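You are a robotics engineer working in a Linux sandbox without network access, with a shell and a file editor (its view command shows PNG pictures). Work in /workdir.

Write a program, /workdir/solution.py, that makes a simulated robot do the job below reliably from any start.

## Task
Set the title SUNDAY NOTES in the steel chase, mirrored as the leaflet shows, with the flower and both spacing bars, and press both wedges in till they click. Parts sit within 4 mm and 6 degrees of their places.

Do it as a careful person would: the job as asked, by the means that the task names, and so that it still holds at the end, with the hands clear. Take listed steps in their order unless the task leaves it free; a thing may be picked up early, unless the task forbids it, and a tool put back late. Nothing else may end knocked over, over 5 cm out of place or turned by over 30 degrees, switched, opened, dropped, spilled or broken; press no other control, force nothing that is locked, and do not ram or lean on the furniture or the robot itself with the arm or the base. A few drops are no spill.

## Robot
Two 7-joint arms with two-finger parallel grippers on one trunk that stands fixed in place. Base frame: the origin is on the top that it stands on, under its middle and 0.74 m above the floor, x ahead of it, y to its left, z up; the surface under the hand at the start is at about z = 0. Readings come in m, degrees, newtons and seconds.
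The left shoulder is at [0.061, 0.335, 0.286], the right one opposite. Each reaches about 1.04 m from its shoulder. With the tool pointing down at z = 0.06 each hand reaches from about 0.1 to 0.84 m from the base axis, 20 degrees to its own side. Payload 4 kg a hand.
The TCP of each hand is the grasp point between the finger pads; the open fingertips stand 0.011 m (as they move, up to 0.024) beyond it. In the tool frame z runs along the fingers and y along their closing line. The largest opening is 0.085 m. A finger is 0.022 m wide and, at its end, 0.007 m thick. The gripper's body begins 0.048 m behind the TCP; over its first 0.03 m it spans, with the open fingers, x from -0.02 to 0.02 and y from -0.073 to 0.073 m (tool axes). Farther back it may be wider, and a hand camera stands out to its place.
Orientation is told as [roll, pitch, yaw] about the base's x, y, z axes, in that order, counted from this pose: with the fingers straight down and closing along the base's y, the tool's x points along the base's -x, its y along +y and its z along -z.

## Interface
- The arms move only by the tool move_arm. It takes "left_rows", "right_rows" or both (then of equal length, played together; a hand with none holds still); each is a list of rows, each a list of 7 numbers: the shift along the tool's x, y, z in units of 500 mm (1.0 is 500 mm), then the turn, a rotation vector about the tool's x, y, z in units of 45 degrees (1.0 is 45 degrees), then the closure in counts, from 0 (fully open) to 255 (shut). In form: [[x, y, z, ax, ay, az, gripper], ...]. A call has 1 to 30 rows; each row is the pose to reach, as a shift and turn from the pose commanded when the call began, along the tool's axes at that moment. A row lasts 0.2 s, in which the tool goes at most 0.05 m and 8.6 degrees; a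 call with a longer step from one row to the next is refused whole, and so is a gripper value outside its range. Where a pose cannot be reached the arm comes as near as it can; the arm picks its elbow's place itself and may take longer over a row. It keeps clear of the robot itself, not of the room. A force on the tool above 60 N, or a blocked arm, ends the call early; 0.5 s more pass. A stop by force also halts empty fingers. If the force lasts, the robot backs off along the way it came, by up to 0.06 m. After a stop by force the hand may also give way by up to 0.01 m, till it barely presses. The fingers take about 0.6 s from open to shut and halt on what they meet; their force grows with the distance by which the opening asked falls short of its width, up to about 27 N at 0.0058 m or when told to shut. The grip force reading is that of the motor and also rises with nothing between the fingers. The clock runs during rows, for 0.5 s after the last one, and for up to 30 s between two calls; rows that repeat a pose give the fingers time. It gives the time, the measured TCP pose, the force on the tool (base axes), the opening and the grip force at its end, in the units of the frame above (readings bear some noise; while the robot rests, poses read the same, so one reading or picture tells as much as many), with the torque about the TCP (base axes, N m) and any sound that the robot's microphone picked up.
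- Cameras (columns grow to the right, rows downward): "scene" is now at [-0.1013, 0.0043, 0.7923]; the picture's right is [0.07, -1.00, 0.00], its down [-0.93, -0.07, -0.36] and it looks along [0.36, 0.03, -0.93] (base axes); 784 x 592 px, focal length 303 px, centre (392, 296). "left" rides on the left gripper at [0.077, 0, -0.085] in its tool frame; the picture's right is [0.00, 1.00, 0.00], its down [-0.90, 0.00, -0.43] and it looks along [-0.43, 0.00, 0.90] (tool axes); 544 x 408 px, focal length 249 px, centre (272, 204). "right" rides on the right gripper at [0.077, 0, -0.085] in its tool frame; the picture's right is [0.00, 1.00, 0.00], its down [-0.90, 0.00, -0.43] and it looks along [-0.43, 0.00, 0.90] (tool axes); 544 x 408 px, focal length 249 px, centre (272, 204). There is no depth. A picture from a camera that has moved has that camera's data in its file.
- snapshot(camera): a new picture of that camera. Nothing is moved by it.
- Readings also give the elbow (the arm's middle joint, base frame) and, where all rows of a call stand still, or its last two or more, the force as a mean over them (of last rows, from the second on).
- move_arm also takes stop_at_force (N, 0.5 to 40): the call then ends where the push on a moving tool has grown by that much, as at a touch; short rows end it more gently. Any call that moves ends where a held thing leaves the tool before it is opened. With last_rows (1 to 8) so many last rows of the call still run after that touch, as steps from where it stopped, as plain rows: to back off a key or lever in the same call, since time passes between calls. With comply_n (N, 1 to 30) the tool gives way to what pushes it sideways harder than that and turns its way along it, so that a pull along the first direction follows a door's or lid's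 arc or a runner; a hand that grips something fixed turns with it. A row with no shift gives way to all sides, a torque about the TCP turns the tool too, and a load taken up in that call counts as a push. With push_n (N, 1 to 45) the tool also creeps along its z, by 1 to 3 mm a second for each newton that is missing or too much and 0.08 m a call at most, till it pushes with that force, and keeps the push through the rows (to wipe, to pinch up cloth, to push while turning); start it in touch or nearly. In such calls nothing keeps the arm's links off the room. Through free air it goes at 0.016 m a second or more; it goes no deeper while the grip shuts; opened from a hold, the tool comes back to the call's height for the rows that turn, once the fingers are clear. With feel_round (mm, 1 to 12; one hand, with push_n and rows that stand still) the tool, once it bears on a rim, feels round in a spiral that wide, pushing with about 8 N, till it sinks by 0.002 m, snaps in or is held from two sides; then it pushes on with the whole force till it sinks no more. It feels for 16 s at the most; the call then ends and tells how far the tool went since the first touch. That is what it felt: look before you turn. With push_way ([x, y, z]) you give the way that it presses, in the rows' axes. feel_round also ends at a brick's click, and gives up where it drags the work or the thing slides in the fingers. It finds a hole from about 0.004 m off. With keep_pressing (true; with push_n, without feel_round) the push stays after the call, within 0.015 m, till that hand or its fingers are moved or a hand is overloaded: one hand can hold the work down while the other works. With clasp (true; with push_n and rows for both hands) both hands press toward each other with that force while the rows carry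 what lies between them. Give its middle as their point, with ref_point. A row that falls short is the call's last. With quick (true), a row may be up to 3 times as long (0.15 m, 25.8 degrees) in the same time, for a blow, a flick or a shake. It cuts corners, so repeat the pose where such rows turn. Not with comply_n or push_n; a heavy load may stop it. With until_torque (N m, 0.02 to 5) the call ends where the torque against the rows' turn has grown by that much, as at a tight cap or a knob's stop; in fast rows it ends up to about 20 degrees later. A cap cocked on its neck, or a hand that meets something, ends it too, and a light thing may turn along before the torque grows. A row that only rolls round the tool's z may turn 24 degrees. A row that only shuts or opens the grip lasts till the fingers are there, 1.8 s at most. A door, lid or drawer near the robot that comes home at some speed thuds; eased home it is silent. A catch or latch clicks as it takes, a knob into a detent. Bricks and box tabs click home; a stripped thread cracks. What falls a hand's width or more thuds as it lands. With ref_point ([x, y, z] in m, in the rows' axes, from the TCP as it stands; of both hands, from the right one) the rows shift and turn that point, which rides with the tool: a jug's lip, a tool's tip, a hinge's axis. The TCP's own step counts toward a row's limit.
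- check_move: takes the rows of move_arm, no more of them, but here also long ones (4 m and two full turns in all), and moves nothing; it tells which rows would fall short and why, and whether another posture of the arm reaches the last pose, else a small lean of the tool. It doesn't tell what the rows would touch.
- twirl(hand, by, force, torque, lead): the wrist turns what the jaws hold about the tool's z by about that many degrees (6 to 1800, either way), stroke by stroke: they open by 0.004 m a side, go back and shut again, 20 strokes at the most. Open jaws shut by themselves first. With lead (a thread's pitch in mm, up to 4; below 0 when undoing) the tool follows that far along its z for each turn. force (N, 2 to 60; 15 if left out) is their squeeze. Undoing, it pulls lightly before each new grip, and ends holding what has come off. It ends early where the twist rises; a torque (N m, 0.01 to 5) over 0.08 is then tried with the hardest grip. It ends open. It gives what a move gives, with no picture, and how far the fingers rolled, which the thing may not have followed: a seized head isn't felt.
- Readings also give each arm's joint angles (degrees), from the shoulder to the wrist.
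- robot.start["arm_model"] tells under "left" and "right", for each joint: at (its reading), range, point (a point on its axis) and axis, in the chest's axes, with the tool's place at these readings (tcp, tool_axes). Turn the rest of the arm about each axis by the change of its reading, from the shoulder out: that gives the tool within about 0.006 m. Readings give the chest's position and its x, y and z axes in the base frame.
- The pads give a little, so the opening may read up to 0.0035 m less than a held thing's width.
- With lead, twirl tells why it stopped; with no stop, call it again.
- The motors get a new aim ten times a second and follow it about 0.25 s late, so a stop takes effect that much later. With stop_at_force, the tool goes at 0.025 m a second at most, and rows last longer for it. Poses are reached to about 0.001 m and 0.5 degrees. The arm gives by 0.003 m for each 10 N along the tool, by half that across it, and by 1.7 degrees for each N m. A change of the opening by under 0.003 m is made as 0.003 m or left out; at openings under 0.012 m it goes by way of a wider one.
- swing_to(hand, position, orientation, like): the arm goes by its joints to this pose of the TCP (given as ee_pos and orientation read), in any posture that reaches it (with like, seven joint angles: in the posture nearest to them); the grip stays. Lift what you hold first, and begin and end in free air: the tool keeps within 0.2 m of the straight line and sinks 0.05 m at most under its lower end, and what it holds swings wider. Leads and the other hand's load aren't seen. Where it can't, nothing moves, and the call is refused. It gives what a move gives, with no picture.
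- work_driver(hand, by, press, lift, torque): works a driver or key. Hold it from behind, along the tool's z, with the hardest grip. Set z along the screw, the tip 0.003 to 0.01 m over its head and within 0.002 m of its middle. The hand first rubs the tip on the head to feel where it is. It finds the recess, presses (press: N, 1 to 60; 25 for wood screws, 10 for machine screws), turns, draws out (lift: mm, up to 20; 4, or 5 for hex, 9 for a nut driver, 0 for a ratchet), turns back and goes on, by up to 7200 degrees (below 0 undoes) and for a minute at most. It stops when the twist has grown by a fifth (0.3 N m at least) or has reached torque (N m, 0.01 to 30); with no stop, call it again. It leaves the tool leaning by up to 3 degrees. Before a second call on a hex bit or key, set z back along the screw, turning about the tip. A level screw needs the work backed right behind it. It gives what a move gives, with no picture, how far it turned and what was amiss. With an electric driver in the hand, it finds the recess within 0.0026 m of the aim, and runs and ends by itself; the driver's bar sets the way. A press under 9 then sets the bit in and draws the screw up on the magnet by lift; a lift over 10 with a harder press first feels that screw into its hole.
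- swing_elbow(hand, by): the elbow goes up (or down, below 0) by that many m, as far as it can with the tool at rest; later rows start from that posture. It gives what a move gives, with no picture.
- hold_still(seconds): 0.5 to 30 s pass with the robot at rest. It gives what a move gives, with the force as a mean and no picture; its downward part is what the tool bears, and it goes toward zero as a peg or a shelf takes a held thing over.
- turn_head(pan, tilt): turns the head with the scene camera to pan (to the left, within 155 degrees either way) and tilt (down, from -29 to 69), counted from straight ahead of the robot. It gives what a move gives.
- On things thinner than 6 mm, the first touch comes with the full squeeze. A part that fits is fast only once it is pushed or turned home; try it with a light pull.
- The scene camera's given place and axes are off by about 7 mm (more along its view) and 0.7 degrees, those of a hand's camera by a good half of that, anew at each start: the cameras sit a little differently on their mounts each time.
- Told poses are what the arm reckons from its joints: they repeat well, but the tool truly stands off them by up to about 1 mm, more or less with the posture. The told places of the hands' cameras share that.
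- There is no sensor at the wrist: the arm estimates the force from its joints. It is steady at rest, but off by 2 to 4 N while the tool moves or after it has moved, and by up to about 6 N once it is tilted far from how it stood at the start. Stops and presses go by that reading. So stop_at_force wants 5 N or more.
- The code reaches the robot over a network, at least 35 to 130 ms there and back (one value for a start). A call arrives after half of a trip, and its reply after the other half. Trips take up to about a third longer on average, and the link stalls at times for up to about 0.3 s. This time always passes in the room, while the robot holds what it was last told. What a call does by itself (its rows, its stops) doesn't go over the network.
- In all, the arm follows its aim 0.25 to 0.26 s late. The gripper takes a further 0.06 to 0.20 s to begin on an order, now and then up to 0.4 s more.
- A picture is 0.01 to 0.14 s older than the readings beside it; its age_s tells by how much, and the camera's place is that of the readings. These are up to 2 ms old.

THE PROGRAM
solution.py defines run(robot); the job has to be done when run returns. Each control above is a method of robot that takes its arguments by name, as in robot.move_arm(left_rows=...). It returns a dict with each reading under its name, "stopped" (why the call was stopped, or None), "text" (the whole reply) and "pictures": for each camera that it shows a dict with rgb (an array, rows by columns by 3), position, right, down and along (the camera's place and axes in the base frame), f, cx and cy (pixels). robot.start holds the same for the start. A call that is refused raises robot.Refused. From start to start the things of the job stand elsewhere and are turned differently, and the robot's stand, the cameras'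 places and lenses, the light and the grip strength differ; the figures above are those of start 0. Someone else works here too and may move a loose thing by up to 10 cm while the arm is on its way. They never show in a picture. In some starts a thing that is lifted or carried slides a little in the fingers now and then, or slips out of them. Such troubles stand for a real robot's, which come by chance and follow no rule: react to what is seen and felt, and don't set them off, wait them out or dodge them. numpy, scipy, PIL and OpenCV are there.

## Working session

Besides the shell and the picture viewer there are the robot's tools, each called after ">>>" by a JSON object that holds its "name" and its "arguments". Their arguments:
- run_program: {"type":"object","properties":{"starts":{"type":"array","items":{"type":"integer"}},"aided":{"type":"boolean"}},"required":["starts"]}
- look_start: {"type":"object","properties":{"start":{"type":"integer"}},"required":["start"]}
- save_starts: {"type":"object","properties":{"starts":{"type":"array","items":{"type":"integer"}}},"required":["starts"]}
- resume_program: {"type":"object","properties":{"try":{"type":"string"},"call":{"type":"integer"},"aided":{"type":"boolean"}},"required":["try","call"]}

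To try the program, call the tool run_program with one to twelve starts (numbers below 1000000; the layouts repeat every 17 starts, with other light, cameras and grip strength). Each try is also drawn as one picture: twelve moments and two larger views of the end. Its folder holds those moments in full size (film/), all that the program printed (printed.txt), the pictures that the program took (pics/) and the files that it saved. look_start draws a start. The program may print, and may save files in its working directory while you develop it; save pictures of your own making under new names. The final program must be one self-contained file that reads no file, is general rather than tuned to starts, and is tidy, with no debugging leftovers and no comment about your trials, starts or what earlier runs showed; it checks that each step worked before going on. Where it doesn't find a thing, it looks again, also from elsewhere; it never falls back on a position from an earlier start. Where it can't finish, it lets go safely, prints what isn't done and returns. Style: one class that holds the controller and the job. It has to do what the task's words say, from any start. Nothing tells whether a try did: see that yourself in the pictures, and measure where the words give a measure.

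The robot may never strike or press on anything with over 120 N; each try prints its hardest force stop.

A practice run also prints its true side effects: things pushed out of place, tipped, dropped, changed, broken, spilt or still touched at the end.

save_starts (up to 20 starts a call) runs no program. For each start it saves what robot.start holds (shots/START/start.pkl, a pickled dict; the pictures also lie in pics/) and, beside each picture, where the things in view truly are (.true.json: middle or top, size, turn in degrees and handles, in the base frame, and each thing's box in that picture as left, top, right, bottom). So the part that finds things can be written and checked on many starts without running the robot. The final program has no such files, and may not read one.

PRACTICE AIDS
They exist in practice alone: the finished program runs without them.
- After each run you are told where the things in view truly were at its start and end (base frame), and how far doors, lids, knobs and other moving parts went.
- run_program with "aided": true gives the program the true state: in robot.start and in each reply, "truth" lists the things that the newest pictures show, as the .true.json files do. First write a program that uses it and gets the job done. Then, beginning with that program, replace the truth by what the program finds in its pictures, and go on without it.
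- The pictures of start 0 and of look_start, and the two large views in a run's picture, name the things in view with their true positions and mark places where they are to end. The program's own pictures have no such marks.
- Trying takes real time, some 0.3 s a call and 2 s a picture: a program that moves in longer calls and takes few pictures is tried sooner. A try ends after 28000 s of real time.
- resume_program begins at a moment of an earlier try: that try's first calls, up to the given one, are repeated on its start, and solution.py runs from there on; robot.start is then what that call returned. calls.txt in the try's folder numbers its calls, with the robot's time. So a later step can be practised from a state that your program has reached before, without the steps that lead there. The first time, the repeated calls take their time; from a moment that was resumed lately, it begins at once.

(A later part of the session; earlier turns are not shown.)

```bash
cd /workdir && ls runs | tail -20 && ls runs/079_start42002 && wc -l runs/079_start42002/trace.txt && head -c 6000 runs/079_start42002/printed.txt
```

```text
076_start204311
076_start293710
076_start304891
076_start315872
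076_start415962
076_start426003
076_start537194
076_start648265
076_start759346
076_start860427
076_start971508
078_start860427
079_start42001
079_start42002
079_start42003
079_start42004
079_start42005
079_start42006
117_start12
118_start12
calls.txt
film
film.png
p004.pkl
p010.pkl
p040.pkl
p046.pkl
p050.pkl
p056.pkl
p062.pkl
p068.pkl
p077.pkl
p083.pkl
p089.pkl
p095.pkl
p101.pkl
p107.pkl
p113.pkl
p119.pkl
p125.pkl
p131.pkl
p137.pkl
p143.pkl
p149.pkl
p155.pkl
p161.pkl
p167.pkl
p173.pkl
p179.pkl
p185.pkl
p191.pkl
p197.pkl
p203.pkl
p209.pkl
p215.pkl
p221.pkl
p227.pkl
p233.pkl
p256.pkl
p267.pkl
p275.pkl
p281.pkl
p287.pkl
p303.pkl
p309.pkl
p324.pkl
p329.pkl
p347.pkl
p354.pkl
p365.pkl
p371.pkl
p377.pkl
p394.pkl
p400.pkl
p406.pkl
p427.pkl
p436.pkl
p442.pkl
pics
printed.txt
solution.py
trace.txt
v000.pkl
v001.pkl
v002.pkl
v003.pkl
v004.pkl
v005.pkl
v006.pkl
v007.pkl
v008.pkl
v009.pkl
v010.pkl
v011.pkl
v012.pkl
v013.pkl
v014.pkl
v015.pkl
v016.pkl
v017.pkl
v018.pkl
v019.pkl
v020.pkl
v021.pkl
v022.pkl
v023.pkl
v024.pkl
v025.pkl
v026.pkl
v027.pkl
v028.pkl
v029.pkl
v030.pkl
v031.pkl
v032.pkl
v033.pkl
v034.pkl
v035.pkl
v036.pkl
v037.pkl
v038.pkl
v039.pkl
v040.pkl
v041.pkl
v042.pkl
v043.pkl
v044.pkl
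v045.pkl
v046.pkl
v047.pkl
v048.pkl
v049.pkl
v050.pkl
v051.pkl
v052.pkl
v053.pkl
v054.pkl
v055.pkl
v056.pkl
v057.pkl
v058.pkl
v059.pkl
v060.pkl
v061.pkl
v062.pkl
v063.pkl
v064.pkl
v065.pkl
v066.pkl
v067.pkl
v068.pkl
v069.pkl
v070.pkl
v071.pkl
v072.pkl
v073.pkl
v074.pkl
v075.pkl
v076.pkl
v077.pkl
v078.pkl
v079.pkl
v080.pkl
v081.pkl
v082.pkl
v083.pkl
v084.pkl
v085.pkl
v086.pkl
v087.pkl
v088.pkl
v089.pkl
v090.pkl
v091.pkl
v092.pkl
v093.pkl
v094.pkl
v095.pkl
v096.pkl
v097.pkl
v098.pkl
v099.pkl
v100.pkl
v101.pkl
v102.pkl
v103.pkl
v104.pkl
v105.pkl
v106.pkl
v107.pkl
v108.pkl
v109.pkl
v110.pkl
v111.pkl
v112.pkl
v113.pkl
v114.pkl
v115.pkl
v116.pkl
v117.pkl
v118.pkl
v119.pkl
v120.pkl
v121.pkl
v122.pkl
v123.pkl
v124.pkl
v125.pkl
v126.pkl
v127.pkl
v128.pkl
v129.pkl
v130.pkl
v131.pkl
v132.pkl
v133.pkl
v134.pkl
v135.pkl
v136.pkl
v137.pkl
v138.pkl
v139.pkl
v140.pkl
v141.pkl
v142.pkl
v143.pkl
v144.pkl
v145.pkl
v146.pkl
v147.pkl
v148.pkl
v149.pkl
v150.pkl
v151.pkl
v152.pkl
v153.pkl
v154.pkl
v155.pkl
v156.pkl
v157.pkl
v158.pkl
v159.pkl
v160.pkl
v161.pkl
v162.pkl
v163.pkl
v164.pkl
v165.pkl
v166.pkl
v167.pkl
v168.pkl
v169.pkl
v170.pkl
v171.pkl
v172.pkl
v173.pkl
v174.pkl
v175.pkl
v176.pkl
v177.pkl
v178.pkl
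v179.pkl
v180.pkl
v181.pkl
v182.pkl
v183.pkl
v184.pkl
v185.pkl
v186.pkl
v187.pkl
v188.pkl
v189.pkl
v190.pkl
v191.pkl
v192.pkl
v193.pkl
v194.pkl
v195.pkl
v196.pkl
v197.pkl
v198.pkl
v199.pkl
v200.pkl
v201.pkl
v202.pkl
v203.pkl
v204.pkl
v205.pkl
v206.pkl
v207.pkl
v208.pkl
v209.pkl
v210.pkl
v211.pkl
v212.pkl
v213.pkl
v214.pkl
v215.pkl
v216.pkl
v217.pkl
v218.pkl
v219.pkl
v220.pkl
v221.pkl
v222.pkl
v223.pkl
v224.pkl
v225.pkl
v226.pkl
v227.pkl
v228.pkl
v229.pkl
v230.pkl
v231.pkl
v232.pkl
v233.pkl
v234.pkl
v235.pkl
v236.pkl
v237.pkl
v238.pkl
v239.pkl
v240.pkl
v241.pkl
v242.pkl
v243.pkl
v244.pkl
v245.pkl
v246.pkl
v247.pkl
v248.pkl
v249.pkl
v250.pkl
v251.pkl
v252.pkl
v253.pkl
v254.pkl
v255.pkl
v256.pkl
v257.pkl
v258.pkl
v259.pkl
v260.pkl
v261.pkl
v262.pkl
v263.pkl
v264.pkl
v265.pkl
v266.pkl
v267.pkl
v268.pkl
v269.pkl
v270.pkl
v271.pkl
v272.pkl
v273.pkl
v274.pkl
v275.pkl
v276.pkl
v277.pkl
v278.pkl
v279.pkl
v280.pkl
v281.pkl
v282.pkl
v283.pkl
v284.pkl
v285.pkl
v286.pkl
v287.pkl
v288.pkl
v289.pkl
v290.pkl
v291.pkl
v292.pkl
v293.pkl
v294.pkl
v295.pkl
v296.pkl
v297.pkl
v298.pkl
v299.pkl
v300.pkl
v301.pkl
v302.pkl
v303.pkl
v304.pkl
v305.pkl
v306.pkl
v307.pkl
v308.pkl
v309.pkl
v310.pkl
v311.pkl
v312.pkl
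v313.pkl
v314.pkl
v315.pkl
v316.pkl
v317.pkl
v318.pkl
v319.pkl
v320.pkl
v321.pkl
v322.pkl
v323.pkl
v324.pkl
v325.pkl
v326.pkl
v327.pkl
v328.pkl
v329.pkl
v330.pkl
v331.pkl
v332.pkl
v333.pkl
v334.pkl
v335.pkl
v336.pkl
v337.pkl
v338.pkl
v339.pkl
v340.pkl
v341.pkl
v342.pkl
v343.pkl
v344.pkl
v345.pkl
v346.pkl
v347.pkl
v348.pkl
v349.pkl
v350.pkl
v351.pkl
v352.pkl
v353.pkl
v354.pkl
v355.pkl
v356.pkl
v357.pkl
v358.pkl
v359.pkl
v360.pkl
v361.pkl
v362.pkl
v363.pkl
v364.pkl
v365.pkl
v366.pkl
v367.pkl
v368.pkl
v369.pkl
v370.pkl
v371.pkl
v372.pkl
v373.pkl
v374.pkl
v375.pkl
v376.pkl
v377.pkl
v378.pkl
v379.pkl
v380.pkl
v381.pkl
v382.pkl
v383.pkl
v384.pkl
v385.pkl
v386.pkl
v387.pkl
v388.pkl
v389.pkl
v390.pkl
v391.pkl
v392.pkl
v393.pkl
v394.pkl
v395.pkl
v396.pkl
v397.pkl
v398.pkl
v399.pkl
v400.pkl
v401.pkl
v402.pkl
v403.pkl
v404.pkl
v405.pkl
v406.pkl
v407.pkl
v408.pkl
v409.pkl
v410.pkl
v411.pkl
v412.pkl
v413.pkl
v414.pkl
v415.pkl
v416.pkl
v417.pkl
v418.pkl
v419.pkl
v420.pkl
v421.pkl
v422.pkl
v423.pkl
v424.pkl
v425.pkl
v426.pkl
v427.pkl
v428.pkl
v429.pkl
v430.pkl
v431.pkl
v432.pkl
v433.pkl
v434.pkl
v435.pkl
v436.pkl
v437.pkl
v438.pkl
v439.pkl
v440.pkl
v441.pkl
v442.pkl
v443.pkl
v444.pkl
v445.pkl
v446.pkl
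v447.pkl
v448.pkl
v449.pkl
v450.pkl
v451.pkl
665 runs/079_start42002/trace.txt
Trouble: stopped in row 14 (left hand): the held thing left the tool; the commanded pose is now the measured one
Trouble: stopped in row 13 (right hand): the held thing left the tool; the commanded pose is now the measured one
The title is set, and both wedges have clicked.
truth of 16 worst mm/yaw/tilt [1.6 0.  0. ] clicks 2
seated 16 time 3513 pictures 451 cpu 909
```

```bash
cd /workdir && cat src/a_head.py src/h_job.py src/z_run.py
```

```text
"""Sets SUNDAY NOTES in the chase, step by step as the leaflet shows, and locks it with both wedges.

Lengths are in metres, angles in degrees, poses are 4 x 4 matrices in the base frame. The chase's own frame lies on
the table under its middle: x points away from the red marks, y towards the leaflet. A part that sits in its place has
the same axes as the chase.
"""
from functools import cache, partial
from itertools import chain, islice, product
from types import SimpleNamespace as Record

import cv2
import numpy as np
from numpy.linalg import inv, norm
from scipy.ndimage import map_coordinates
from scipy.spatial.transform import Rotation

HANDS = ('left', 'right')

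# The robot.
UPPER_ARM, FOREARM, WRIST_LENGTH, FINGER_LINK, FULL_OPENING = 0.4208, 0.3143, 0.3095, 0.0572, 0.0853
FINGER_WIDTH, ELBOW_RADIUS = 0.022, 0.062
# The elbow picks its own way: it is given this much room, and may stray so far for each degree that a joint turns.
ELBOW_ROOM, ELBOW_DRIFT = 0.02, 0.0005
LIMIT_MARGIN = (8, 4, 8, 6, 8, 3, 9)
FINGERS_DOWN = np.diag([-1.0, 1.0, -1.0, 1.0])
CAMERA_MOUNT = np.array([[0, -0.90279, -0.43009, 0.077], [1, 0, 0, 0], [0, -0.43009, 0.90279, -0.085], [0, 0, 0, 1]])
# Edges of one half of the open gripper that its camera sees (tool frame).
GRIPPER_EDGES = 1e-3 * np.array([
    [(10.79, 42.61, 7.94), (10.79, 48.49, 8.05)], [(-6.43, 42.5, 10), (6.73, 42.5, 10.04)],
    [(-10.03, 42.5, -19.43), (-9.97, 42.5, 6.2)], [(7.89, 55.67, -10.02), (7.98, 55.69, -22.21)],
    [(11.29, 8.19, -49.4), (11.35, 14.27, -49.43)], [(10.89, 0.62, -51.12), (10.91, 6.58, -49.53)],
    [(14.13, 26, -53.46), (13.63, 31.92, -46.5)], [(8.08, 61.25, -32.36), (8.07, 65.98, -34.09)],
    [(12.05, 74.48, -39.44), (13.47, 72.44, -45.9)]])

# The chase, and the table that it is screwed to (chase frame).
POCKET, OUTSIDE, RIM, FLOOR = (0.0771, 0.05075), (0.0907, 0.0644), 0.016, 0.004
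RED_MARKS = (((-0.0883, 0.0225), (-0.0801, 0.0467)), ((-0.0883, -0.0279), (-0.0801, -0.0037)))
TABLE = ((-0.72, -0.37), (0.73, 0.475))
LEAFLET_WIDTH, LEAFLET_LENGTH, LEAFLET_LEAN = 0.422, 0.308, 27

# Colours: mixes of the logarithms of red, green and blue, each relative to the table's colour.
TONES = {'light': (0.3, 0.5, 0.2), 'dark': (-0.3, -0.5, -0.2), 'red': (1, -1, 0), 'wood': (1, 0, -1),
         'blue': (-1, 0, 1), 'navy': (-1.15, -0.25, 0.9), 'paper': (-1.5, 0.5, 2)}

# The parts; '*' is the flower.
ROWS = ('SUNDAY', 'NOTES*')
NAMES = {'*': 'flower', 'bar': 'spacing bar'}
REVERSIBLE = ('O', '*', 'bar', 'wedge', 'block')
WIDTHS = {'S': 19, 'U': 23, 'N': 25, 'D': 22, 'A': 23, 'Y': 23, 'O': 23, 'T': 22, 'E': 20, '*': 26}
HALF_SIZES = {kind: 0.0005 * np.array(size) for kind, size in
              [*((kind, (width, 32, 23)) for kind, width in WIDTHS.items()),
               ('block', (22.5, 32, 23)), ('bar', (153, 18, 14)), ('wedge', (18, 30, 34)), ('chase', (220, 170, 16))]}
RELIEF, CHAMFER = 0.0022, (0.003, 0.003, 0.008)

# The turns from standing face up to the ways in which a part whose sign does not show may rest.
RESTING_SIDES = {'block': (('y', 90), ('x', 90), ('x', 180)), 'bar': (('x', 0), ('x', 90)),
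                 'wedge': (('y', 90), ('x', 90), ('x', 0), ('x', 180))}

# Parts are sought on a chart of the table; they are told apart from so many pixels a metre on.
CHART_CELL, CHART_HEIGHT, LEAST_SCALE, CLOSE_LOOK, ALL_ROUND = 0.002, 0.018, 700, 1050, 10000
LEAST_AREA, FLOWER_AREA = {'block': 2.5e-4, 'wedge': 4e-4, 'bar': 5e-4}, 5.2e-4

# Handling.
BOARD, LOWEST_TIPS, BAR_GRIP = 0.005, 0.0062, 0.007
CARRY_HEIGHT, TIPPING = 0.046, 48
VIAS = ((0, 0, 0), (0, -0.13, 0), (-0.16, -0.04, 0), (0.18, -0.04, 0), (0.11, -0.12, 0), (-0.14, 0.05, 0))
MOST_STEPS, MOST_MISHAPS = 150, 20
PARKED = np.array([0, 5, 0, 62, 0, 110, 0])

    # ------------------------------------------------------------ setting

    def seated_parts(self):
        return [Record(kind=kind, pose=self.chase @ slot) for kind, slot in SLOTS[:self.seated]]

    def measure_load(self, hand, view):
        """Finds how the part lies in the fingers now."""
        load = self.load[hand]
        pose, grip = view.tool @ load.pose, shift(*(inv(load.pose) @ shift(z=0.018))[:3, 3])
        if load.kind == 'bar':
            sigma, starts = np.array([0.0005, 0.0007, 0.0003, 0.005, 0.02, 0.005]), [(0, 0, 0)]
            view = Record(**{**vars(view), 'cover': gripper_boxes(view.tool, load.width + 0.012)})
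        else:
            sigma = np.array([0.003, 0.0007, 0.001, 0.01, 0.1, 0.01])
            starts = grid((0, -0.003, 0.003), [0], (0, -0.004)) @ pose[:3, :3].T
        pose, share = fit_part([view], load.kind, pose, sigma, (), starts, grip)
        if share < 0.45:
            raise RuntimeError(f'the {load.kind} has shifted in the hand')
        load.pose = inv(view.tool) @ pose

    def guide(self, hand, poses, slack=0.003):
        """Moves the load gently through some poses; it may meet something only that near to one of them."""
        for tool in poses @ inv(self.load[hand].pose):
            stopped = self.move(hand, [tool], step=0.003, stop_at_force=15)
            self.check_grip(hand)
            if stopped and apart(tool, self.tool(hand))[0] > slack:
                raise RuntimeError(stopped)

    def feel(self, hand, seat, goal):
        """Moves the load towards a pose in a slot's frame till it meets something, and returns its pose there."""
        load = self.load[hand]
        stopped = self.move(hand, [seat @ goal @ inv(load.pose)], step=0.001, stop_at_force=8)
        pose = inv(seat) @ self.tool(hand) @ load.pose
        self.check_grip(hand)
        if not (stopped or apart(pose, goal)[0] > 0.0015) or apart(pose, goal)[0] > 0.008:
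            raise RuntimeError(f'the {load.kind} does not touch where it should')
        return pose

    def lay_bar(self, hand, seat):
        """Lines a bar up against the letters, lowers its free end, feels for the rim with it and lowers the other."""
        self.guide(hand, seat @ np.array([slanted(-4, -8, 26, 26), slanted(-4, -8, 16, 16), slanted(-4, -2, 16, 16)]))
        touch = self.feel(hand, seat, slanted(-4, 3.5, 16, 16) @ turn('z', 0.5))
        if touch[2, 3] > 0.018:
            raise RuntimeError('the bar rests on something')
        seat = seat @ shift(y=touch[1, 3] - 0.0006) @ turn('z', yaw_of(touch))
        self.guide(hand, seat @ np.array([slanted(-4, 0, 16, 16), slanted(-4, 0, 16, 0), slanted(-2, 0, 15, 0)]))
        touch = self.feel(hand, seat, slanted(6, 0, 15, 0))
        self.guide(hand, seat @ shift(x=touch[0, 3] - 0.0005) @ way_in('bar')[-1:])

    def set_part(self, hand):
        """Carries the load into the next slot, and checks that it sits there."""
        kind, slot = SLOTS[self.seated]
        load, way = self.load[hand], way_in(kind)
        tools = self.chase @ slot @ way @ inv(load.pose)
        if not self.travel(hand, tools[0], tools[-1:]):
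            raise RuntimeError(f'no way to the slot of the {kind}')
        self.check_grip(hand)
        view = self.view(hand)
        self.measure_load(hand, view)
        self.chase = self.fit_chase(view, self.chases[hand], 0.0002, [(view.tool @ load.pose, HALF_SIZES[kind], 0.001)])
        seat = self.chase @ slot
        if kind == 'bar':
            self.lay_bar(hand, seat)
        else:
            self.guide(hand, seat @ way[1:], 0.009 if kind == 'wedge' else 0.003)
        part = self.let_go(hand, 0.005)
        if kind == 'wedge':
            return self.drive_in(hand, part)
        self.move(hand, [shift(z=0.025) @ self.aim[hand]])
        if not self.sits(self.view(hand), self.seated):
            raise RuntimeError(f'the {kind} does not sit in its place')
        return self.count_in(part)

    def drive_in(self, hand, wedge):
        """Presses the wedge that stands in the next slot, harder each time, till it has clicked.

        The fingers stand upright if the arm can reach like that, since an edge of theirs tends to tip the wedge.
        """
        top = self.chase @ SLOTS[self.seated][1] @ shift(z=HALF_SIZES['wedge'][2])
        heading = turn('z', yaw_of(self.aim[hand] @ FINGERS_DOWN))
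        tool = frame(at=top[:3, 3]) @ heading @ FINGERS_DOWN @ shift(z=-tip_reach(0.012))
        self.sweep_to(hand, shift(z=0.015) @ tool, [shift(z=-0.005) @ tool])
        for force in (20, 28, 36):
            self.press(hand, top, force)
            if self.clicked:
                self.move(hand, [shift(z=0.025) @ self.aim[hand]])
                return self.count_in(wedge)
        raise RuntimeError('the wedge does not click')

    def count_in(self, part):
        """Notes that a part sits in the next slot. The work is to be inspected before and after each bar."""
        self.forget(part)
        self.in_doubt |= any(kind == 'bar' for kind, _ in SLOTS[self.seated:self.seated + 2])
        self.seated, self.detours, self.clicked = self.seated + 1, 0, False

    def press(self, hand, spot, force, way=(0, 0, 0)):
        """Presses down on a spot with the lowest edge of the shut fingers, along a way if given, and lifts them."""
        rot = self.aim[hand][:3, :3]
        tool = frame(rot, spot[:3, 3]) @ shift(0.009 * np.clip(rot[2, 0] / 0.08, -1, 1), 0, -tip_reach(0.012))
        self.go(hand, [shift(z=0.015) @ tool])
        self.set_opening(hand, 0)
        self.move(hand, [shift(z=-0.002) @ tool], step=0.002, stop_at_force=8)
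        start, end = self.aim[hand], shift(*way) @ self.aim[hand]
        poses = [*[start] * 3, *between(start, end, 3 + int(norm(way) / 0.005))]
        self.call('move_arm', **self.rows(hand, poses), push_n=force, push_way=(-rot[2]).tolist())
        self.call('move_arm', **self.rows(hand, between(start, shift(z=0.035) @ start, 7)))
        self.aim[hand] = self.tool(hand)

    def sits(self, view, index):
        """Whether a view shows a part in its slot. A block may stand a little out of its row: the bar lines it up."""
        kind, seat = SLOTS[index][0], self.chase @ SLOTS[index][1]
        others = [part for place, part in enumerate(self.seated_parts()) if place != index]
        boxes = [*boxes_of(others), *self.rim_boxes()]
        if kind not in OUTLINES:
            inset = HALF_SIZES[kind] - (0.003, 0.003, 0)
            top = mapped(seat, inset * grid(*[np.linspace(-1, 1, 20)] * 2, [1]))
            coloured = sample(tone(view, colour_of(kind)), project(view, top[visible(view, top, boxes)])) > 0.5
            return coloured.sum() > 0.9 * len(coloured)
        starts = grid((0, -0.0025), (0, -0.004), [0]) @ seat[:3, :3].T
        pose, share = fit_part([view], kind, seat, looseness(seat, 0.002, 0.03), boxes, starts)
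        out = np.clip(offset(seat, pose)[1], -0.0025, 0)
        return share > 0.45 and near(seat @ shift(y=out), pose, 0.0035, 5) and sign_match(view, kind, pose) > 0.5 \
            and not upside_down(view, kind, pose, boxes)

    def inspect(self):
        """Looks over the chase. While no wedge is in, setting begins anew at a part that is not in its place."""
        self.in_doubt, astray = False, [index for index in range(self.seated) if SLOTS[index][0] != 'wedge']
        for distances in ((0.18, 0.22), (0.15,), (0.25,)):
            view = astray and self.look_at('bar', self.chase @ shift(z=RIM), distances, list(self.chases))
            if view:
                self.chase = self.fit_chase(view, self.chase, 0.002)
                astray = [index for index in astray if not self.sits(view, index)]
                for kind, slot in SLOTS[self.seated:self.seated + 1]:
                    if kind == 'wedge' and self.sits(view, self.seated):
                        self.parts.append(Record(**{**vars(loose(kind, self.chase @ slot)), 'sure': True}))
        self.astray, first = astray, next((index for index in astray if self.redone.count(index) < 2), None)
        if first is not None and SLOTS[self.seated - 1][0] != 'wedge':
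            self.parts += [loose(part.kind, part.pose) for part in reversed(self.seated_parts()[first:])]
            self.seated, self.astray, self.redone = first, [], [*self.redone, first]

    # ------------------------------------------------------------ the job

    def choose(self, kind):
        """A loose part of a kind, or a block that lies so that its sign does not show.

        If there is none, all parts are to be looked at afresh.
        """
        for _ in chain([None], self.searches()):
            while True:
                sure = [part for part in self.parts if part.sure and part.kind == kind]
                vague = [part for part in self.parts if not part.sure and part.looks < 3
                         and colour_of(part.kind) == colour_of(kind)]
                sure.sort(key=lambda part: (part.fails, not face_up(part), apart(self.chase, part.pose)[0]))
                if sure and not (sure[0].fails and vague):
                    return sure[0]
                if not vague:
                    break
                here = next((self.aim[hand] for hand in self.busy), self.chase)
                self.examine(min(vague, key=lambda part: (part.looks, part.kind != kind, apart(here, part.pose)[0])))
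            for part in self.parts:
                if part.sure and part.kind == 'block' and kind in OUTLINES:
                    return part
        self.mishaps += MOST_MISHAPS // 2
        self.parts = [loose(part.kind, part.pose) for part in self.parts]
        raise RuntimeError(f'the {kind} is nowhere to be seen')

    def searches(self):
        """Ever wider searches for parts, one look at a time."""
        yield self.survey()
        yield from self.comb()

    def options(self, part, due):
        """Lists of holds for a part, the best first, each with whether the part is to stay low on its way.

        A part that is due is set, and one that is not face up is rolled; else it goes to a handier spot first.
        """
        verdicts = {}

        def handy(pose):
            key = tuple(np.round(pose[:3], 3).ravel() + 0.0)
            if key not in verdicts:
                verdicts[key] = self.handy(part, pose)
            return verdicts[key]

        def onward():
            if face_up(part):
                return self.setting_holds(part, part.pose) if due else []
            return self.turning_holds(part, part.pose, handy)

        yield onward(), True
        if self.detours < 2 or not due:
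            yield self.shifting_holds(part, part.pose, False, handy), True
        yield onward(), False
        yield self.shifting_holds(part, part.pose, False, handy), False
        if not face_up(part):
            yield self.turning_holds(part, part.pose), False
        yield self.shifting_holds(part, part.pose, False), False
        if part.fails < 6:
            yield self.dragging_holds(part), False

    def advance(self):
        """Does the next thing that has to be done: clears the chase, or brings the next part nearer to its slot."""
        kind, slot = SLOTS[self.seated]
        strays = [part for part in self.parts if self.in_the_way(part) and (part.sure or part.looks < 3)]
        if self.in_doubt and not strays:
            return self.inspect()
        part = min(strays, key=lambda stray: (stray.fails, stray.kind == kind)) if strays else self.choose(kind)
        if not part.sure or (self.suspect(part) and part.looks < 2):
            return self.examine(part)
        placed = part.kind == kind and any(near(self.chase @ slot, twin, 0.003, 4) for twin in twins(kind, part.pose))
        if placed and kind != 'wedge':
            return self.count_in(part)
        for holds, low in self.options(part, part.kind == kind and len(strays) < 2):
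            hold = self.approach(part, holds, low)
            if hold:
                break
        else:
            vars(part).update(vars(loose(part.kind, part.pose)), fails=part.fails + 1)
            self.failed.clear()
            raise RuntimeError(f'no hand can take the {part.kind}')
        if placed and hold.purpose == 'set':
            return self.drive_in(hold.hand, part)
        if hold.purpose == 'drag':
            return self.drag(part, hold)
        if not self.take(part, hold):
            return None
        if hold.purpose == 'set':
            return self.set_part(hold.hand)
        if hold.purpose == 'tip':
            return self.tip_over(hold.hand, part.pose @ hold.grasp.tipped)
        self.detours += not strays and hold.purpose == 'move'
        self.in_doubt |= bool(strays and self.seated)
        return self.put_aside(hold.hand, hold.rest, hold.spots)

    def recover(self):
        """After a mishap: gets the hand clear and empty, and notes where a lost part may lie."""
        for hand in self.busy:
            load = self.load[hand]
            self.in_doubt |= bool(norm((self.aim[hand] - self.chase)[:2, 3]) < 0.15)
            if load and not self.holding(hand):
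                pose = resting(load.kind, np.eye(4), (self.aim[hand] @ load.pose)[:3, 3])
                self.parts.append(loose(load.kind, pose))
                self.load[hand] = None
                self.set_opening(hand, max(load.width, self.state[hand + '_grip_width']) + 0.008)
            self.move(hand, [raised(self.aim[hand], self.shape(hand))], step=0.015)
            if self.load[hand]:
                self.put_aside(hand, upright_frames(self.aim[hand] @ load.pose)[0])

    def get_bearings(self):
        """Finds the chase and the leaflet, calibrates the cameras and looks over the table."""
        pictures = self.robot.start['pictures']
        if not self.scan(pictures['scene']):
            pictures = dict.fromkeys(HANDS)
            for hand in HANDS:
                self.move(hand, [shift(-0.05, 0, 0.15) @ self.aim[hand]], stop_at_force=15)
                self.resting[hand] = self.joints(hand)
            if not self.scan():
                raise RuntimeError('the chase is nowhere to be seen')
        for hand in HANDS:
            self.view(hand, pictures[hand])
        for hand in HANDS:
            self.park(hand)
        self.scan()
        hands = sorted(HANDS, key=lambda hand: -self.toil(hand, self.chase @ shift(z=0.1) @ FINGERS_DOWN))
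        views = [view for view in map(self.sight_chase, hands) if view]
        if not views:
            raise RuntimeError('neither hand finds the chase')
        correction = self.chase @ inv(self.scene_chase)
        self.leaflet, self.overview.pose = correction @ self.leaflet, correction @ self.overview.pose
        for view in (self.overview, *views):
            self.notice(view)

    def attempt(self, step, *arguments):
        """Runs a step and tells if it went well."""
        try:
            step(*arguments)
            return True
        except (RuntimeError, ValueError, IndexError, cv2.error, self.robot.Refused) as trouble:
            print('Trouble:', trouble)
            self.mishaps += 1
            return False

    def wind_up(self, hand):
        """Leaves an arm empty and clear of the work."""
        if self.load[hand]:
            self.move(hand, [shift(z=-self.aim[hand][2, 3]) @ self.aim[hand]], step=0.005, stop_at_force=8)
            self.let_go(hand, 0.016)
        if self.chase is not None and not self.attempt(self.park, hand):
            self.move(hand, [raised(self.aim[hand], self.shape(hand), 0.12)], stop_at_force=15)

    def work(self):
        """Does the job, parks both arms and prints what has come of it."""
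        if self.attempt(self.get_bearings):
            for _ in range(MOST_STEPS):
                if self.seated < len(SLOTS) and self.mishaps < MOST_MISHAPS and not self.attempt(self.advance):
                    while not self.attempt(self.recover) and self.mishaps < MOST_MISHAPS:
                        continue
            if not any(self.load.values()):
                self.attempt(self.inspect)
        for hand in sorted(HANDS, key=lambda hand: not self.load[hand]):
            self.attempt(self.wind_up, hand)
        undone = [NAMES.get(kind, kind) for index, (kind, _) in enumerate(SLOTS)
                  if index >= self.seated or index in self.astray]
        print('Not set: ' + ', '.join(undone) if undone else 'The title is set, and both wedges have clicked.')


def run(robot):
    Typesetter(robot).work()
```

```bash
cd /workdir && awk '$1+0>=230 && $1+0<=2100' runs/079_start42002/trace.txt | head -5; head -40 runs/079_start42002/trace.txt | cut -c1-220
```

```text
 236 take N right [-207.6  -32.9   13.7] SET lean 0 cost 1.8
 236   v33: wedge wedge A O N Y N T * D bar? E bar block? bar?
 244   taken True v34 [273.7 255.5  18. ] tilt 0.0 width 31.9
 250   v35 load moved [-0.9  0.2 -0.9] [0.1 0.4 0.2]
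 250   v35 chase [ 0.2  0.2 -0.4] -0.04
   7   swing  left 7 s
  10   swing  right 3 s
  18   v2 chase [ 0. -0.  0.] -0.00
  24   swing  right 6 s
  31   v3 chase [0. 0. 0.] 0.00
  31   v1: wedge? wedge? block? block? block? block? block? block? block? block? block? block? block? block? bar? bar?
  31   v2: wedge wedge block? block? block? U block? block? block? N block? block? E block? bar? bar?
  31   v3: wedge wedge block? block? block? U block? block? block? N T block? E D bar? bar?
  31 examine E [-55.9  10.6  12.7] 0
  42   v4: wedge wedge block? block? block? U block? block? block? N T block? E D bar? bar?
  51   PUZZLE v4-7 E -> E True [-55.5  10.8  14.7] [-0.0, 0.0, 1.0] tilt 0 ('true', 'E', array([-55.9,  10.1,  15.2]), 0) cpu 4
  62 take E left [-55.5  10.8  14.7] MOVE lean 15 cost 1.1
  62   v8: wedge wedge block? block? block? U block? block? block? N T block? E D bar? bar
  70   taken True v9 [316.5 104.3  15.1] tilt 0.0 width 19.9
  79   put aside [140.   70.   11.5]
  79 examine bar [ 71.4 115.8   8.9] 0
  82   v10: wedge wedge block? block? block? U block? block? block? N T block? D bar? bar E
  92   PUZZLE v10-13 bar -> bar True [ 73.4 117.6   6.4] [0.0, -0.0, 1.0] tilt 0 ('true', 'bar', array([ 73.1, 117.1,   6.2]), 0) cpu 5
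 105 take bar left [ 73.4 117.6   6.4] MOVE lean 0 cost 0.4
 105   v14: wedge wedge block? block? block? U block? block? block? N T block? D bar? bar E
 112   taken True v15 [423.4 -24.8   8.7] tilt 0.0 width 18.1
 121   put aside [105. 140.   7.]
 121 examine block [230.1  77.8  14.1] 0
 124   v16: wedge wedge block? block? block? U block? block? block? N T * D bar? E bar
 124 examine block [264.9 275.4  12.9] 0
 129   v17: wedge wedge block? block? S U block? block? block? N T * D bar? E bar
 133 take S left [263.8 277.   10.7] SET lean 10 cost 1.0
 133   v18: wedge wedge block? block? S U block? block? block? N T * D bar? E bar
 140   taken True v19 [ 583.4 -215.2   13. ] tilt 0.0 width 31.9
 146 DROP S by * [('S', [225.0, 44.0, 20.0], 90), ('E', [140.0, 69.0, 11.0], 0), ('*', [227.0, 75.0, 16.0], 0)]
 148 examine S [203.9  70.7  13.2] 0
 152   v20: wedge wedge block? block? U block? block? block? N T * D bar? E bar block?
 152 examine block [ 266.3 -174.3   12.9] 0
 157   v21: wedge wedge block? block? U block? Y block? N T * D bar? E bar block?
 157 examine block [ 390.3 -124.5   13.2] 0
 160   v22: wedge wedge block? O? U N Y block? N T * D bar? E bar block?
 160 examine O [452.6  -3.4  11.2] 0
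 164   v23: wedge wedge block? O U N Y block? N T * D bar? E bar block?
 164 examine block [-145.1  154.1   12.9] 0
 170   v24: wedge wedge block? O U N Y S N T * D bar? E bar block? bar?
```

```bash
cd /workdir && awk '$1+0>=260 && $1+0<=2100' runs/079_start42002/trace.txt | grep -v ' v[0-9]*: ' | grep -v swing | cut -c1-200 | head -150
```

```text
 263 take D right [  -5.6 -118.1   10.5] SET lean 0 cost 0.4
 270   taken True v38 [188.4  56.7  12. ] tilt 0.0 width 31.9
 276 DROP D by bar [('D', [125.0, 227.0, 11.0], 180), ('bar', [107.0, 139.0, 6.0], 0)]
 278 examine D [140.  160.5  13.3] 0
 283 examine block [229.   44.3  16.2] 1
 320   PUZZLE v40-43 block -> block True [224.5  45.6  18.7] [-0.0, 1.0, 0.0] tilt 90 ('true', 'S', array([226.4,  44. ,  20.3]), 90) cpu 6
 336 take block right [224.5  45.6  18.7] ROLL lean 35 cost 1.7
 345   taken True v45 [ 351.5 -176.3   19.2] tilt 7.4 width 23.1
 356   put aside [175.  -70.   11.5]
 356 examine block [175.  -70.   11.5] 0
 369   PUZZLE v46-49 block -> block True [174.6 -68.9   6.5] [-1.0, 0.0, 0.0] tilt 90 ('true', 'S', array([175.1, -68.9,   8.3]), 90) cpu 7
 369 examine block [125.2 229.1  12.7] 0
 390   PUZZLE v50-53 block -> block True [124.7 228.7  10. ] [-0.0, -0.0, -1.0] tilt 180 ('true', 'D', array([124.8, 227.3,  11.3]), 180) cpu 7
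 411 take block right [124.7 228.7  10. ] ROLL lean 35 cost 1.8
 420   taken True v55 [534.6 -73.5  11.1] tilt 0.0 width 31.9
 432   put aside [210.    0.   16.2]
 432 examine block [210.    0.   16.2] 0
 446   PUZZLE v56-59 block -> block True [211.6   3.   15.3] [1.0, -0.0, 0.0] tilt 90 ('true', 'D', array([210.3,   0.1,  15.3]), 90) cpu 6
 471 take block left [174.6 -68.9   6.5] MOVE lean 0 cost 1.1
 481   taken True v61 [ 236.3 -125.    10.3] tilt 0.0 width 23.1
 491   put aside [175.  -70.   11.2]
 491 examine block [175.  -70.   11.2] 0
 503   PUZZLE v62-65 block -> block True [175.3 -69.6   6.5] [1.0, -0.0, -0.0] tilt 90 ('true', 'S', array([174.1, -69.9,   8.3]), 90) cpu 6
 527 take block right [211.6   3.   15.3] ROLL lean 35 cost 2.0
 537   taken True v67 [ 308.1 -160.9   15.3] tilt 0.0 width 31.9
 548   put aside [210.    0.   16.5]
 548 examine block [210.    0.   16.5] 0
 562   PUZZLE v68-71 block -> block True [209.2   1.1  16.1] [-1.0, -0.0, -0.0] tilt 90 ('true', 'D', array([209.3,   0.1,  16.3]), 180) cpu 5
 575 take block right [175.3 -69.6   6.5] ROLL lean 55 cost 3.0
 583   taken True v73 [ 236.  -124.8   10.3] tilt 0.0 width 31.9
 600   put aside [175.  -70.   11.5]
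 600 examine block [175.  -70.   11.5] 0
 612 take block right [209.2   1.1  16.1] ROLL lean 35 cost 1.4
 621   taken True v76 [ 307.2 -158.5   17. ] tilt 0.0 width 31.9
 632   put aside [210.    0.   16.5]
 632 examine block [210.    0.   16.5] 0
 645   PUZZLE v77-80 block -> block True [210.7   1.7  14.5] [1.0, -0.0, -0.0] tilt 90 ('true', 'D', array([209.3,  -0.9,  15.3]), 90) cpu 5
 660 take block right [210.7   1.7  14.5] ROLL lean 35 cost 1.5
 669   taken True v82 [ 307.1 -160.3   16.1] tilt 0.0 width 31.9
 677    ! move_arm stopped in row 5 (right hand): the force on the tool changed by as muc 
 680   put aside [210.    0.   16.5]
 680 examine block [210.    0.   16.5] 0
 693   PUZZLE v83-86 block -> block True [210.9  -0.   16.3] [-1.0, -0.0, 0.0] tilt 90 ('true', 'D', array([211.3,  -0.9,  16.3]), 180) cpu 6
 708 take block right [210.9  -0.   16.3] ROLL lean 35 cost 1.4
 717   taken True v88 [ 306.1 -160.2   16.8] tilt 0.0 width 31.9
 728   put aside [210.    0.   16.5]
 728 examine block [210.    0.   16.5] 0
 741   PUZZLE v89-92 block -> block True [210.5   1.8  14.4] [1.0, 0.0, -0.0] tilt 90 ('true', 'D', array([209.3,  -0.9,  15.3]), 90) cpu 6
 757 take block right [210.5   1.8  14.4] ROLL lean 35 cost 1.5
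 766   taken True v94 [ 306.9 -159.8   15.4] tilt 0.0 width 31.9
 777   put aside [210.    0.   16.5]
 777 examine block [210.    0.   16.5] 0
 790   PUZZLE v95-98 block -> block True [209.2   1.   16.3] [-1.0, -0.0, 0.0] tilt 90 ('true', 'D', array([209.3,   0.1,  16.3]), 180) cpu 6
 805 take block right [209.2   1.   16.3] ROLL lean 35 cost 1.4
 814   taken True v100 [ 307.3 -158.4   17.1] tilt 0.0 width 31.9
 823    ! move_arm stopped in row 5 (right hand): the force on the tool changed by as muc 
 825   put aside [210.    0.   16.5]
 825 examine block [210.    0.   16.5] 0
 838   PUZZLE v101-104 block -> block True [210.8   1.9  14.9] [1.0, 0.0, -0.0] tilt 90 ('true', 'D', array([209.3,  -0.9,  15.3]), 90) cpu 6
 855 take block right [210.8   1.9  14.9] ROLL lean 35 cost 1.5
 864   taken True v106 [ 306.9 -160.2   15.4] tilt 0.0 width 31.9
 875   put aside [210.    0.   16.5]
 875 examine block [210.    0.   16.5] 0
 889   PUZZLE v107-110 block -> block True [209.2   1.1  15.9] [-1.0, -0.0, 0.0] tilt 90 ('true', 'D', array([209.3,   0.1,  16.3]), 180) cpu 6
 904 take block right [209.2   1.1  15.9] ROLL lean 35 cost 1.4
 912   taken True v112 [ 307.7 -158.2   17.1] tilt 0.0 width 31.9
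 923   put aside [210.    0.   16.5]
 923 examine block [210.    0.   16.5] 0
 936   PUZZLE v113-116 block -> block True [211.2   2.3  14.9] [1.0, -0.0, 0.0] tilt 90 ('true', 'D', array([210.3,   0.1,  15.3]), 90) cpu 7
 953 take block right [211.2   2.3  14.9] ROLL lean 35 cost 1.5
 962   taken True v118 [ 307.  -160.4   15. ] tilt 0.0 width 31.9
 973   put aside [210.    0.   16.5]
 973 examine block [210.    0.   16.5] 0
 987   PUZZLE v119-122 block -> block True [209.    0.9  16.4] [-1.0, 0.0, 0.0] tilt 90 ('true', 'D', array([209.3,   0.1,  16.3]), 180) cpu 6
1001 take block right [209.    0.9  16.4] ROLL lean 35 cost 1.4
1011   taken True v124 [ 307.  -158.    16.9] tilt 0.0 width 31.9
1021   put aside [210.    0.   16.5]
1021 examine block [210.    0.   16.5] 0
1034   PUZZLE v125-128 block -> block True [211.3   1.5  14.9] [1.0, 0.0, -0.0] tilt 90 ('true', 'D', array([210.3,  -0.9,  15.3]), 90) cpu 6
1050 take block right [211.3   1.5  14.9] ROLL lean 35 cost 1.5
1060   taken True v130 [ 306.8 -160.8   15.9] tilt 7.0 width 31.9
1069    ! move_arm stopped in row 5 (right hand): the force on the tool changed by as muc 
1071   put aside [210.    0.   16.5]
1071 examine block [210.    0.   16.5] 0
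1084   PUZZLE v131-134 block -> block True [206.8   1.   16.5] [-1.0, -0.0, 0.0] tilt 90 ('true', 'D', array([207.3,   0.1,  16.3]), 180) cpu 6
1099 take block right [206.8   1.   16.5] ROLL lean 35 cost 1.4
1108   taken True v136 [ 307.2 -156.1   16.9] tilt 0.0 width 31.9
1118   put aside [210.    0.   16.5]
1118 examine block [210.    0.   16.5] 0
1131   PUZZLE v137-140 block -> block True [211.    1.8  15. ] [1.0, -0.0, 0.0] tilt 90 ('true', 'D', array([209.3,  -0.9,  15.3]), 90) cpu 6
1148 take block right [211.    1.8  15. ] ROLL lean 35 cost 1.5
1156   taken True v142 [ 306.6 -160.3   15.4] tilt 0.0 width 31.9
1167   put aside [210.    0.   16.5]
1167 examine block [210.    0.   16.5] 0
1180   PUZZLE v143-146 block -> block True [208.7   0.9  16.4] [-1.0, -0.0, 0.0] tilt 90 ('true', 'D', array([209.3,   0.1,  16.3]), 180) cpu 5
1194 take block right [208.7   0.9  16.4] ROLL lean 35 cost 1.4
1202   taken True v148 [ 307.3 -158.    16.7] tilt 0.0 width 31.9
1213   put aside [210.    0.   16.5]
1213 examine block [210.    0.   16.5] 0
1225   PUZZLE v149-152 block -> block True [211.4   2.   15.1] [1.0, 0.0, 0.0] tilt 90 ('true', 'D', array([210.3,   0.1,  15.3]), 90) cpu 5
1241 take block right [211.4   2.   15.1] ROLL lean 35 cost 1.5
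1250   taken True v154 [ 307.1 -160.8   15.4] tilt 0.0 width 31.9
1260   put aside [210.    0.   16.5]
1260 examine block [210.    0.   16.5] 0
1274   PUZZLE v155-158 block -> block True [208.6   1.   16.3] [-1.0, -0.0, -0.0] tilt 90 ('true', 'D', array([209.3,   0.1,  16.3]), 180) cpu 7
1290 take block right [208.6   1.   16.3] ROLL lean 35 cost 1.4
1300   taken True v160 [ 307.2 -158.1   16.8] tilt 0.0 width 31.9
1310   put aside [210.    0.   16.5]
1310 examine block [210.    0.   16.5] 0
1323   PUZZLE v161-164 block -> block True [211.2   1.8  15. ] [1.0, 0.0, -0.0] tilt 90 ('true', 'D', array([210.3,  -0.9,  15.3]), 90) cpu 7
1341 take block right [211.2   1.8  15. ] ROLL lean 35 cost 1.5
1350   taken True v166 [ 306.9 -160.6   15.5] tilt 0.0 width 31.9
1361   put aside [210.    0.   16.5]
1361 examine block [210.    0.   16.5] 0
1375   PUZZLE v167-170 block -> block True [209.2   1.   16.7] [-1.0, 0.0, 0.0] tilt 90 ('true', 'D', array([209.3,   0.1,  16.3]), 180) cpu 7
1390 take block right [209.2   1.   16.7] ROLL lean 35 cost 1.4
1401   taken True v172 [ 306.5 -159.2   16.6] tilt 0.0 width 31.9
1412   put aside [210.    0.   16.5]
1412 examine block [210.    0.   16.5] 0
1425   PUZZLE v173-176 block -> block True [211.1   2.6  14.9] [1.0, 0.0, -0.0] tilt 90 ('true', 'D', array([210.3,   0.1,  15.3]), 90) cpu 6
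1442 take block right [211.1   2.6  14.9] ROLL lean 35 cost 1.5
1453   taken True v178 [ 307.4 -160.1   15.3] tilt 0.0 width 31.9
1463   put aside [210.    0.   16.5]
1463 examine block [210.    0.   16.5] 0
1477   PUZZLE v179-182 block -> block True [209.1   1.4  16. ] [-1.0, 0.0, 0.0] tilt 90 ('true', 'D', array([209.3,   0.1,  16.3]), 180) cpu 6
1491 take block right [209.1   1.4  16. ] ROLL lean 35 cost 1.4
1499   taken True v184 [ 307.7 -158.1   17.1] tilt 0.0 width 31.9
1509   put aside [210.    0.   16.5]
1509 examine block [210.    0.   16.5] 0
1522   PUZZLE v185-188 block -> block True [209.8  -0.   14.8] [1.0, 0.0, -0.0] tilt 90 ('true', 'D', array([208.2,  -1.9,  15.3]), 90) cpu 6
1538 take block right [209.8  -0.   14.8] ROLL lean 35 cost 1.5
1547   taken True v190 [ 304.9 -159.    15.1] tilt 0.0 width 31.9
1558   put aside [210.    0.   16.5]
1558 examine block [210.    0.   16.5] 0
1572   PUZZLE v191-194 block -> block True [208.8   1.1  16.6] [-1.0, -0.0, 0.0] tilt 90 ('true', 'D', array([209.3,   0.1,  16.3]), 180) cpu 7
1587 take block right [208.8   1.1  16.6] ROLL lean 35 cost 1.4
1596   taken True v196 [ 307.5 -158.    17.1] tilt 0.0 width 31.9
1607   put aside [210.    0.   16.5]
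1607 examine block [210.    0.   16.5] 0
1620   PUZZLE v197-200 block -> block True [210.6   0.6  14.5] [1.0, 0.0, -0.0] tilt 90 ('true', 'D', array([209.2,  -1.9,  15.3]), 90) cpu 6
1636 take block right [210.6   0.6  14.5] ROLL lean 35 cost 1.5
1645   taken True v202 [ 305.9 -160.1   15.5] tilt 0.0 width 31.9
1656   put aside [210.    0.   16.5]
1656 examine block [210.    0.   16.5] 0
1670   PUZZLE v203-206 block -> block True [209.3   0.7  16.2] [-1.0, -0.0, -0.0] tilt 90 ('true', 'D', array([210.3,   0.1,  16.3]), 180) cpu 6
1684 take block right [209.3   0.7  16.2] ROLL lean 35 cost 1.4
1693   taken True v208 [ 306.5 -158.8   16.8] tilt 0.0 width 31.9
1704   put aside [210.    0.   16.5]
1704 examine block [210.    0.   16.5] 0
1716   PUZZLE v209-212 block -> block True [211.3   2.2  14.8] [1.0, 0.0, -0.0] tilt 90 ('true', 'D', array([210.3,   0.1,  15.3]), 90) cpu 6
```

```bash
cd /workdir && cat src/f_see.py
```

```text
    # ------------------------------------------------------------ looking

    def view(self, camera, picture=None):
        """A new picture, with the camera's true place, what of the robot hides it, and colours against the table's."""
        if picture is None:
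            self.call('snapshot', camera=camera)
            picture = self.state['pictures'][camera]
        view = make_view(picture)
        view.camera = camera
        self.lenses[camera] = {'f': view.f, 'centre': view.centre, 'size': view.size}
        if camera == 'scene':
            view.cover = [*self.trunk_boxes()[:-1], *self.arm_boxes('left'), *self.arm_boxes('right')]
        else:
            if camera not in self.mounts:
                self.mounts[camera] = camera_mount(view)[0]
            view.tool = self.tool(camera)
            view.pose = view.tool @ self.mounts[camera]
            opening = self.load[camera].width if self.load[camera] else self.state[camera + '_grip_width']
            view.cover = [*self.trunk_boxes(), *gripper_boxes(view.tool, opening)]
        if camera not in self.colours:
            self.colours[camera] = table_colour(view, *self.table_points())
        view.logs, view.tones = view.logs - self.colours[camera], {}
        return view

    def table_points(self, spacing=0.015):
        """Points on the table and what may hide them; till the chase is found, points right before the robot."""
        if self.chase is None:
            return grid(np.arange(0, 0.55, spacing), np.arange(-0.3, 0.3, spacing), [0]), []
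        axes = [np.arange(low + spacing, high, spacing) for low, high in zip(*TABLE)]
        return mapped(self.chase, grid(*axes, [0])), self.room_boxes()

    def scan(self, picture=None):
        """Finds the chase and the leaflet with the head's camera, which turns to either side if need be."""
        ahead, tilt = self.robot.start['head pan, tilt']
        for pan in (ahead, ahead + 30, ahead - 30):
            if abs(self.state['head pan, tilt'][0] - pan) > 1:
                self.call('turn_head', pan=pan, tilt=tilt)
            self.overview, picture = self.view('scene', picture), None
            chase = find_chase(self.overview)
            if chase is not None:
                leaflet, share = find_leaflet(self.overview, chase)
                self.chase = self.scene_chase = chase
                self.leaflet = leaflet if share > 0.3 or self.leaflet is None else self.leaflet
                return True
        return False

    def sight_chase(self, hand):
        """Looks at the whole chase with a hand, whose own errors then go into its idea of where the chase is."""
        for distances in ((0.22, 0.26, 0.3), (0.28, 0.34), (0.2,)):
            view = self.look_at('chase', self.chase @ shift(z=RIM / 2), distances, [hand])
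            found = view and find_chase(view)
            if found is not None and near(found, self.chase, 0.06, 10):
                self.chase = self.chases[hand] = self.fit_chase(view, found, 0.004)
                return view
        return None

    def fit_chase(self, view, pose, lengthwise, boxes=()):
        """The chase's pose in a view, near a given one; `lengthwise` tells how far it may stray along x."""
        sigma = np.array([lengthwise, 0.002, 0.0003, 0.002, 0.002, 0.004])
        pose, share = fit_edges([view], chase_edges, pose, sigma, (4, 3, 2, 2), [*self.part_boxes(), *boxes])
        if share < 0.15:
            raise RuntimeError('the chase does not show where it should')
        return frame(at=pose[:3, 3]) @ turn('z', yaw_of(pose))

    def notice(self, view):
        """Brings the list of loose parts up to date with a picture. A known part accounts for one find at most."""
        boxes = self.room_boxes()
        seated, old = self.seated_parts(), list(self.parts)
        found = [new for new in find_parts(view, self.chase, boxes, seated)
                 if not any(new.kind == part.kind and apart(new.pose, part.pose)[0] < 0.01 for part in seated)]
        for new in sorted(found, key=lambda part: (not part.sure, nearest_alike(old, part)[1])):
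            twin, distance = nearest_alike(old, new)
            if twin is None or distance > (0.004 if new.sure and twin.sure and twin.quality < ALL_ROUND else 0.022):
                self.parts.append(Record(**vars(new), looks=0, fails=0))
                continue
            old = [part for part in old if part is not twin]
            hard_to_tell = twin.kind == ('wedge' if abs(twin.pose[2, 2]) > 0.7 else 'bar')
            if twin.sure and hard_to_tell and 'merit' in vars(new):
                same = judged(view, twin.kind, twin.pose, boxes)
                new = same if same.fits and same.merit > new.merit - 0.35 else new
            if (new.sure, 1.25 * new.quality) >= (twin.sure, twin.quality):
                vars(twin).update(vars(new))
        for part in old:
            poses = [shift(*step) @ part.pose for step in grid(*[(-0.012, 0.012)] * 2, [0])]
            if min(in_sight(view, part.kind, pose, boxes) for pose in poses) < 0.9:
                continue
            if view.f / norm(view.pose[:3, 3] - part.pose[:3, 3]) > LEAST_SCALE:
                same = judged(view, part.kind, part.pose, [*boxes, *boxes_of(seated), *self.rim_boxes()])
                if same.fits and part.kind != 'block':
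                    part.pose, part.sure = same.pose, True
                else:
                    self.forget(part)
            elif part.sure and in_sight(view, part.kind, part.pose, [*boxes, *boxes_of([*found, *seated])]) > 0.9:
                self.forget(part)

    def knows(self, part):
        return any(part is known for known in self.parts)

    def forget(self, part):
        self.parts = [known for known in self.parts if known is not part]

    def look_at(self, kind, pose, distances=(0.17, 0.22), hands=HANDS, share=0.9):
        """Brings a hand's camera over a thing, as straight above it as may be, to see at least some share of it.

        Returns the view, or None.
        """
        yaw, lean, slant, distance = grid(range(0, 360, 30), (0, 15, -15, 30, -30, 45, 60), (8, 22, 33), distances).T
        sight = distance[:, None] * np.c_[-np.sin(np.radians(slant)), 0 * slant, np.cos(np.radians(slant))]
        tools = frame(at=pose[:3, 3]) @ turn('z', yaw) @ FINGERS_DOWN @ turn('y', lean) \
            @ frame(at=-CAMERA_MOUNT[:3, 3] - sight)
        costs = ((lean - slant) / 25) ** 2 + np.abs(lean) / 60 + 8 * distance + slant / 60
        choices = []
        for hand in hands:
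            clear = self.hand_gap(hand, tools, shape_of(FULL_OPENING)) > 0.012
            fine = (index for index in np.argsort(costs) if clear[index] and len(self.free_postures(hand, tools[index]))
                    and self.shown(hand, tools[index], kind, pose) > share)
            choices += [(costs[index] + self.toil(hand, tools[index]), hand, index) for index in islice(fine, 30)]
        for _, hand, index in sorted(choices)[:10]:
            self.opening[hand] = FULL_OPENING
            if self.travel(hand, tools[index]):
                return self.view(hand)
        return None

    def shown(self, hand, tool, kind, pose):
        """The share of a thing that a hand's camera would show from a tool pose, even if it lay a little off."""
        view = Record(pose=tool @ CAMERA_MOUNT, **self.lenses[hand], cover=gripper_boxes(tool, FULL_OPENING))
        boxes = [*self.trunk_boxes(), *self.room_boxes()]
        return min(in_sight(view, kind, shift(*step) @ pose, boxes) for step in grid(*[(-0.008, 0.008)] * 2, [0]))

    def examine(self, part):
        """Takes a close look at a part, and more from other sides if it may not simply stand on the table."""
        part.looks += 1
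        distances = ((0.17, 0.22), (0.2, 0.26), (0.15,))[part.looks % 3 - 1]
        looks = (self.look_at('block', part.pose, share=share) for share in (0.9, 0.6, 0.3))
        view = self.look_at(part.kind, part.pose, distances) or next(filter(None, looks), None)
        if view:
            self.notice(view)
            if self.knows(part) and (self.suspect(part) if part.sure else part.looks > 1):
                self.puzzle_out(part, view)

    def in_the_way(self, part):
        """Whether a loose part lies in or on the chase, or right beside it."""
        return gap(corners_of(part.kind, part.pose), 0, [(self.chase, (*OUTSIDE, 1), 0)]) < 0.008

    def suspect(self, part):
        """Whether one view is too little to go by for a part."""
        return part.quality < ALL_ROUND and (part.fails or self.in_the_way(part) or not face_up(part))

    def puzzle_out(self, part, view):
        """Finds a part's pose from views all round it, however it leans and whatever it lies on."""
        hand, views, pivot = view.camera, [view], shift(*part.pose[:3, 3])
        start, share = inv(pivot) @ self.aim[hand], 0.9 * self.shown(hand, self.aim[hand], 'block', part.pose)
        for azimuth in turn('z', yaw_of(start) + np.array([0, 120, 240])):
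            for tool in pivot @ azimuth @ turn('x', [20, 12]) @ inv(azimuth) @ start:
                if self.shown(hand, tool, 'block', part.pose) > share and self.sweep_to(hand, tool):
                    views.append(self.view(hand))
                    break
        known = [*self.seated_parts(), *(each for each in self.parts if each.sure and each is not part)]
        charts = [make_chart(view, self.chase, self.room_boxes(), known) for view in views]
        if len(charts) > 1:
            kind, pose = tumbled(charts, part.kind if part.kind in RESTING_SIDES else 'block', part.pose[:3, 3],
                                 [*boxes_of(known), *self.rim_boxes()])
            if pose is not None:
                vars(part).update(kind=kind, pose=pose, sure=True, quality=ALL_ROUND)

    def survey(self):
        """Looks over the table with the head, both arms being out of the way."""
        for hand in HANDS:
            self.park(hand)
        view = self.view('scene')
        view.pose = self.chase @ inv(self.scene_chase) @ view.pose
        self.notice(view)
        return view

    def comb(self):
        """Looks over the whole table with the hands' cameras, one place at a time, the least seen first."""
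        places = mapped(self.chase, grid(np.arange(-0.6, 0.61, 0.15), np.arange(-0.28, 0.36, 0.12), [0.01]))
        while len(places):
            hidden = ~visible(self.overview, places, self.room_boxes())
            place = places[(norm(places - self.chase[:3, 3], axis=1) - 0.3 * hidden).argmin()]
            view = self.look_at('block', shift(*place), (0.26, 0.3))
            left = norm(places - place, axis=1) > 0.01
            if view:
                self.notice(view)
                left &= np.array([in_sight(view, 'bar', shift(*spot)) < 1 for spot in places])
                yield
            places = places[left]
```

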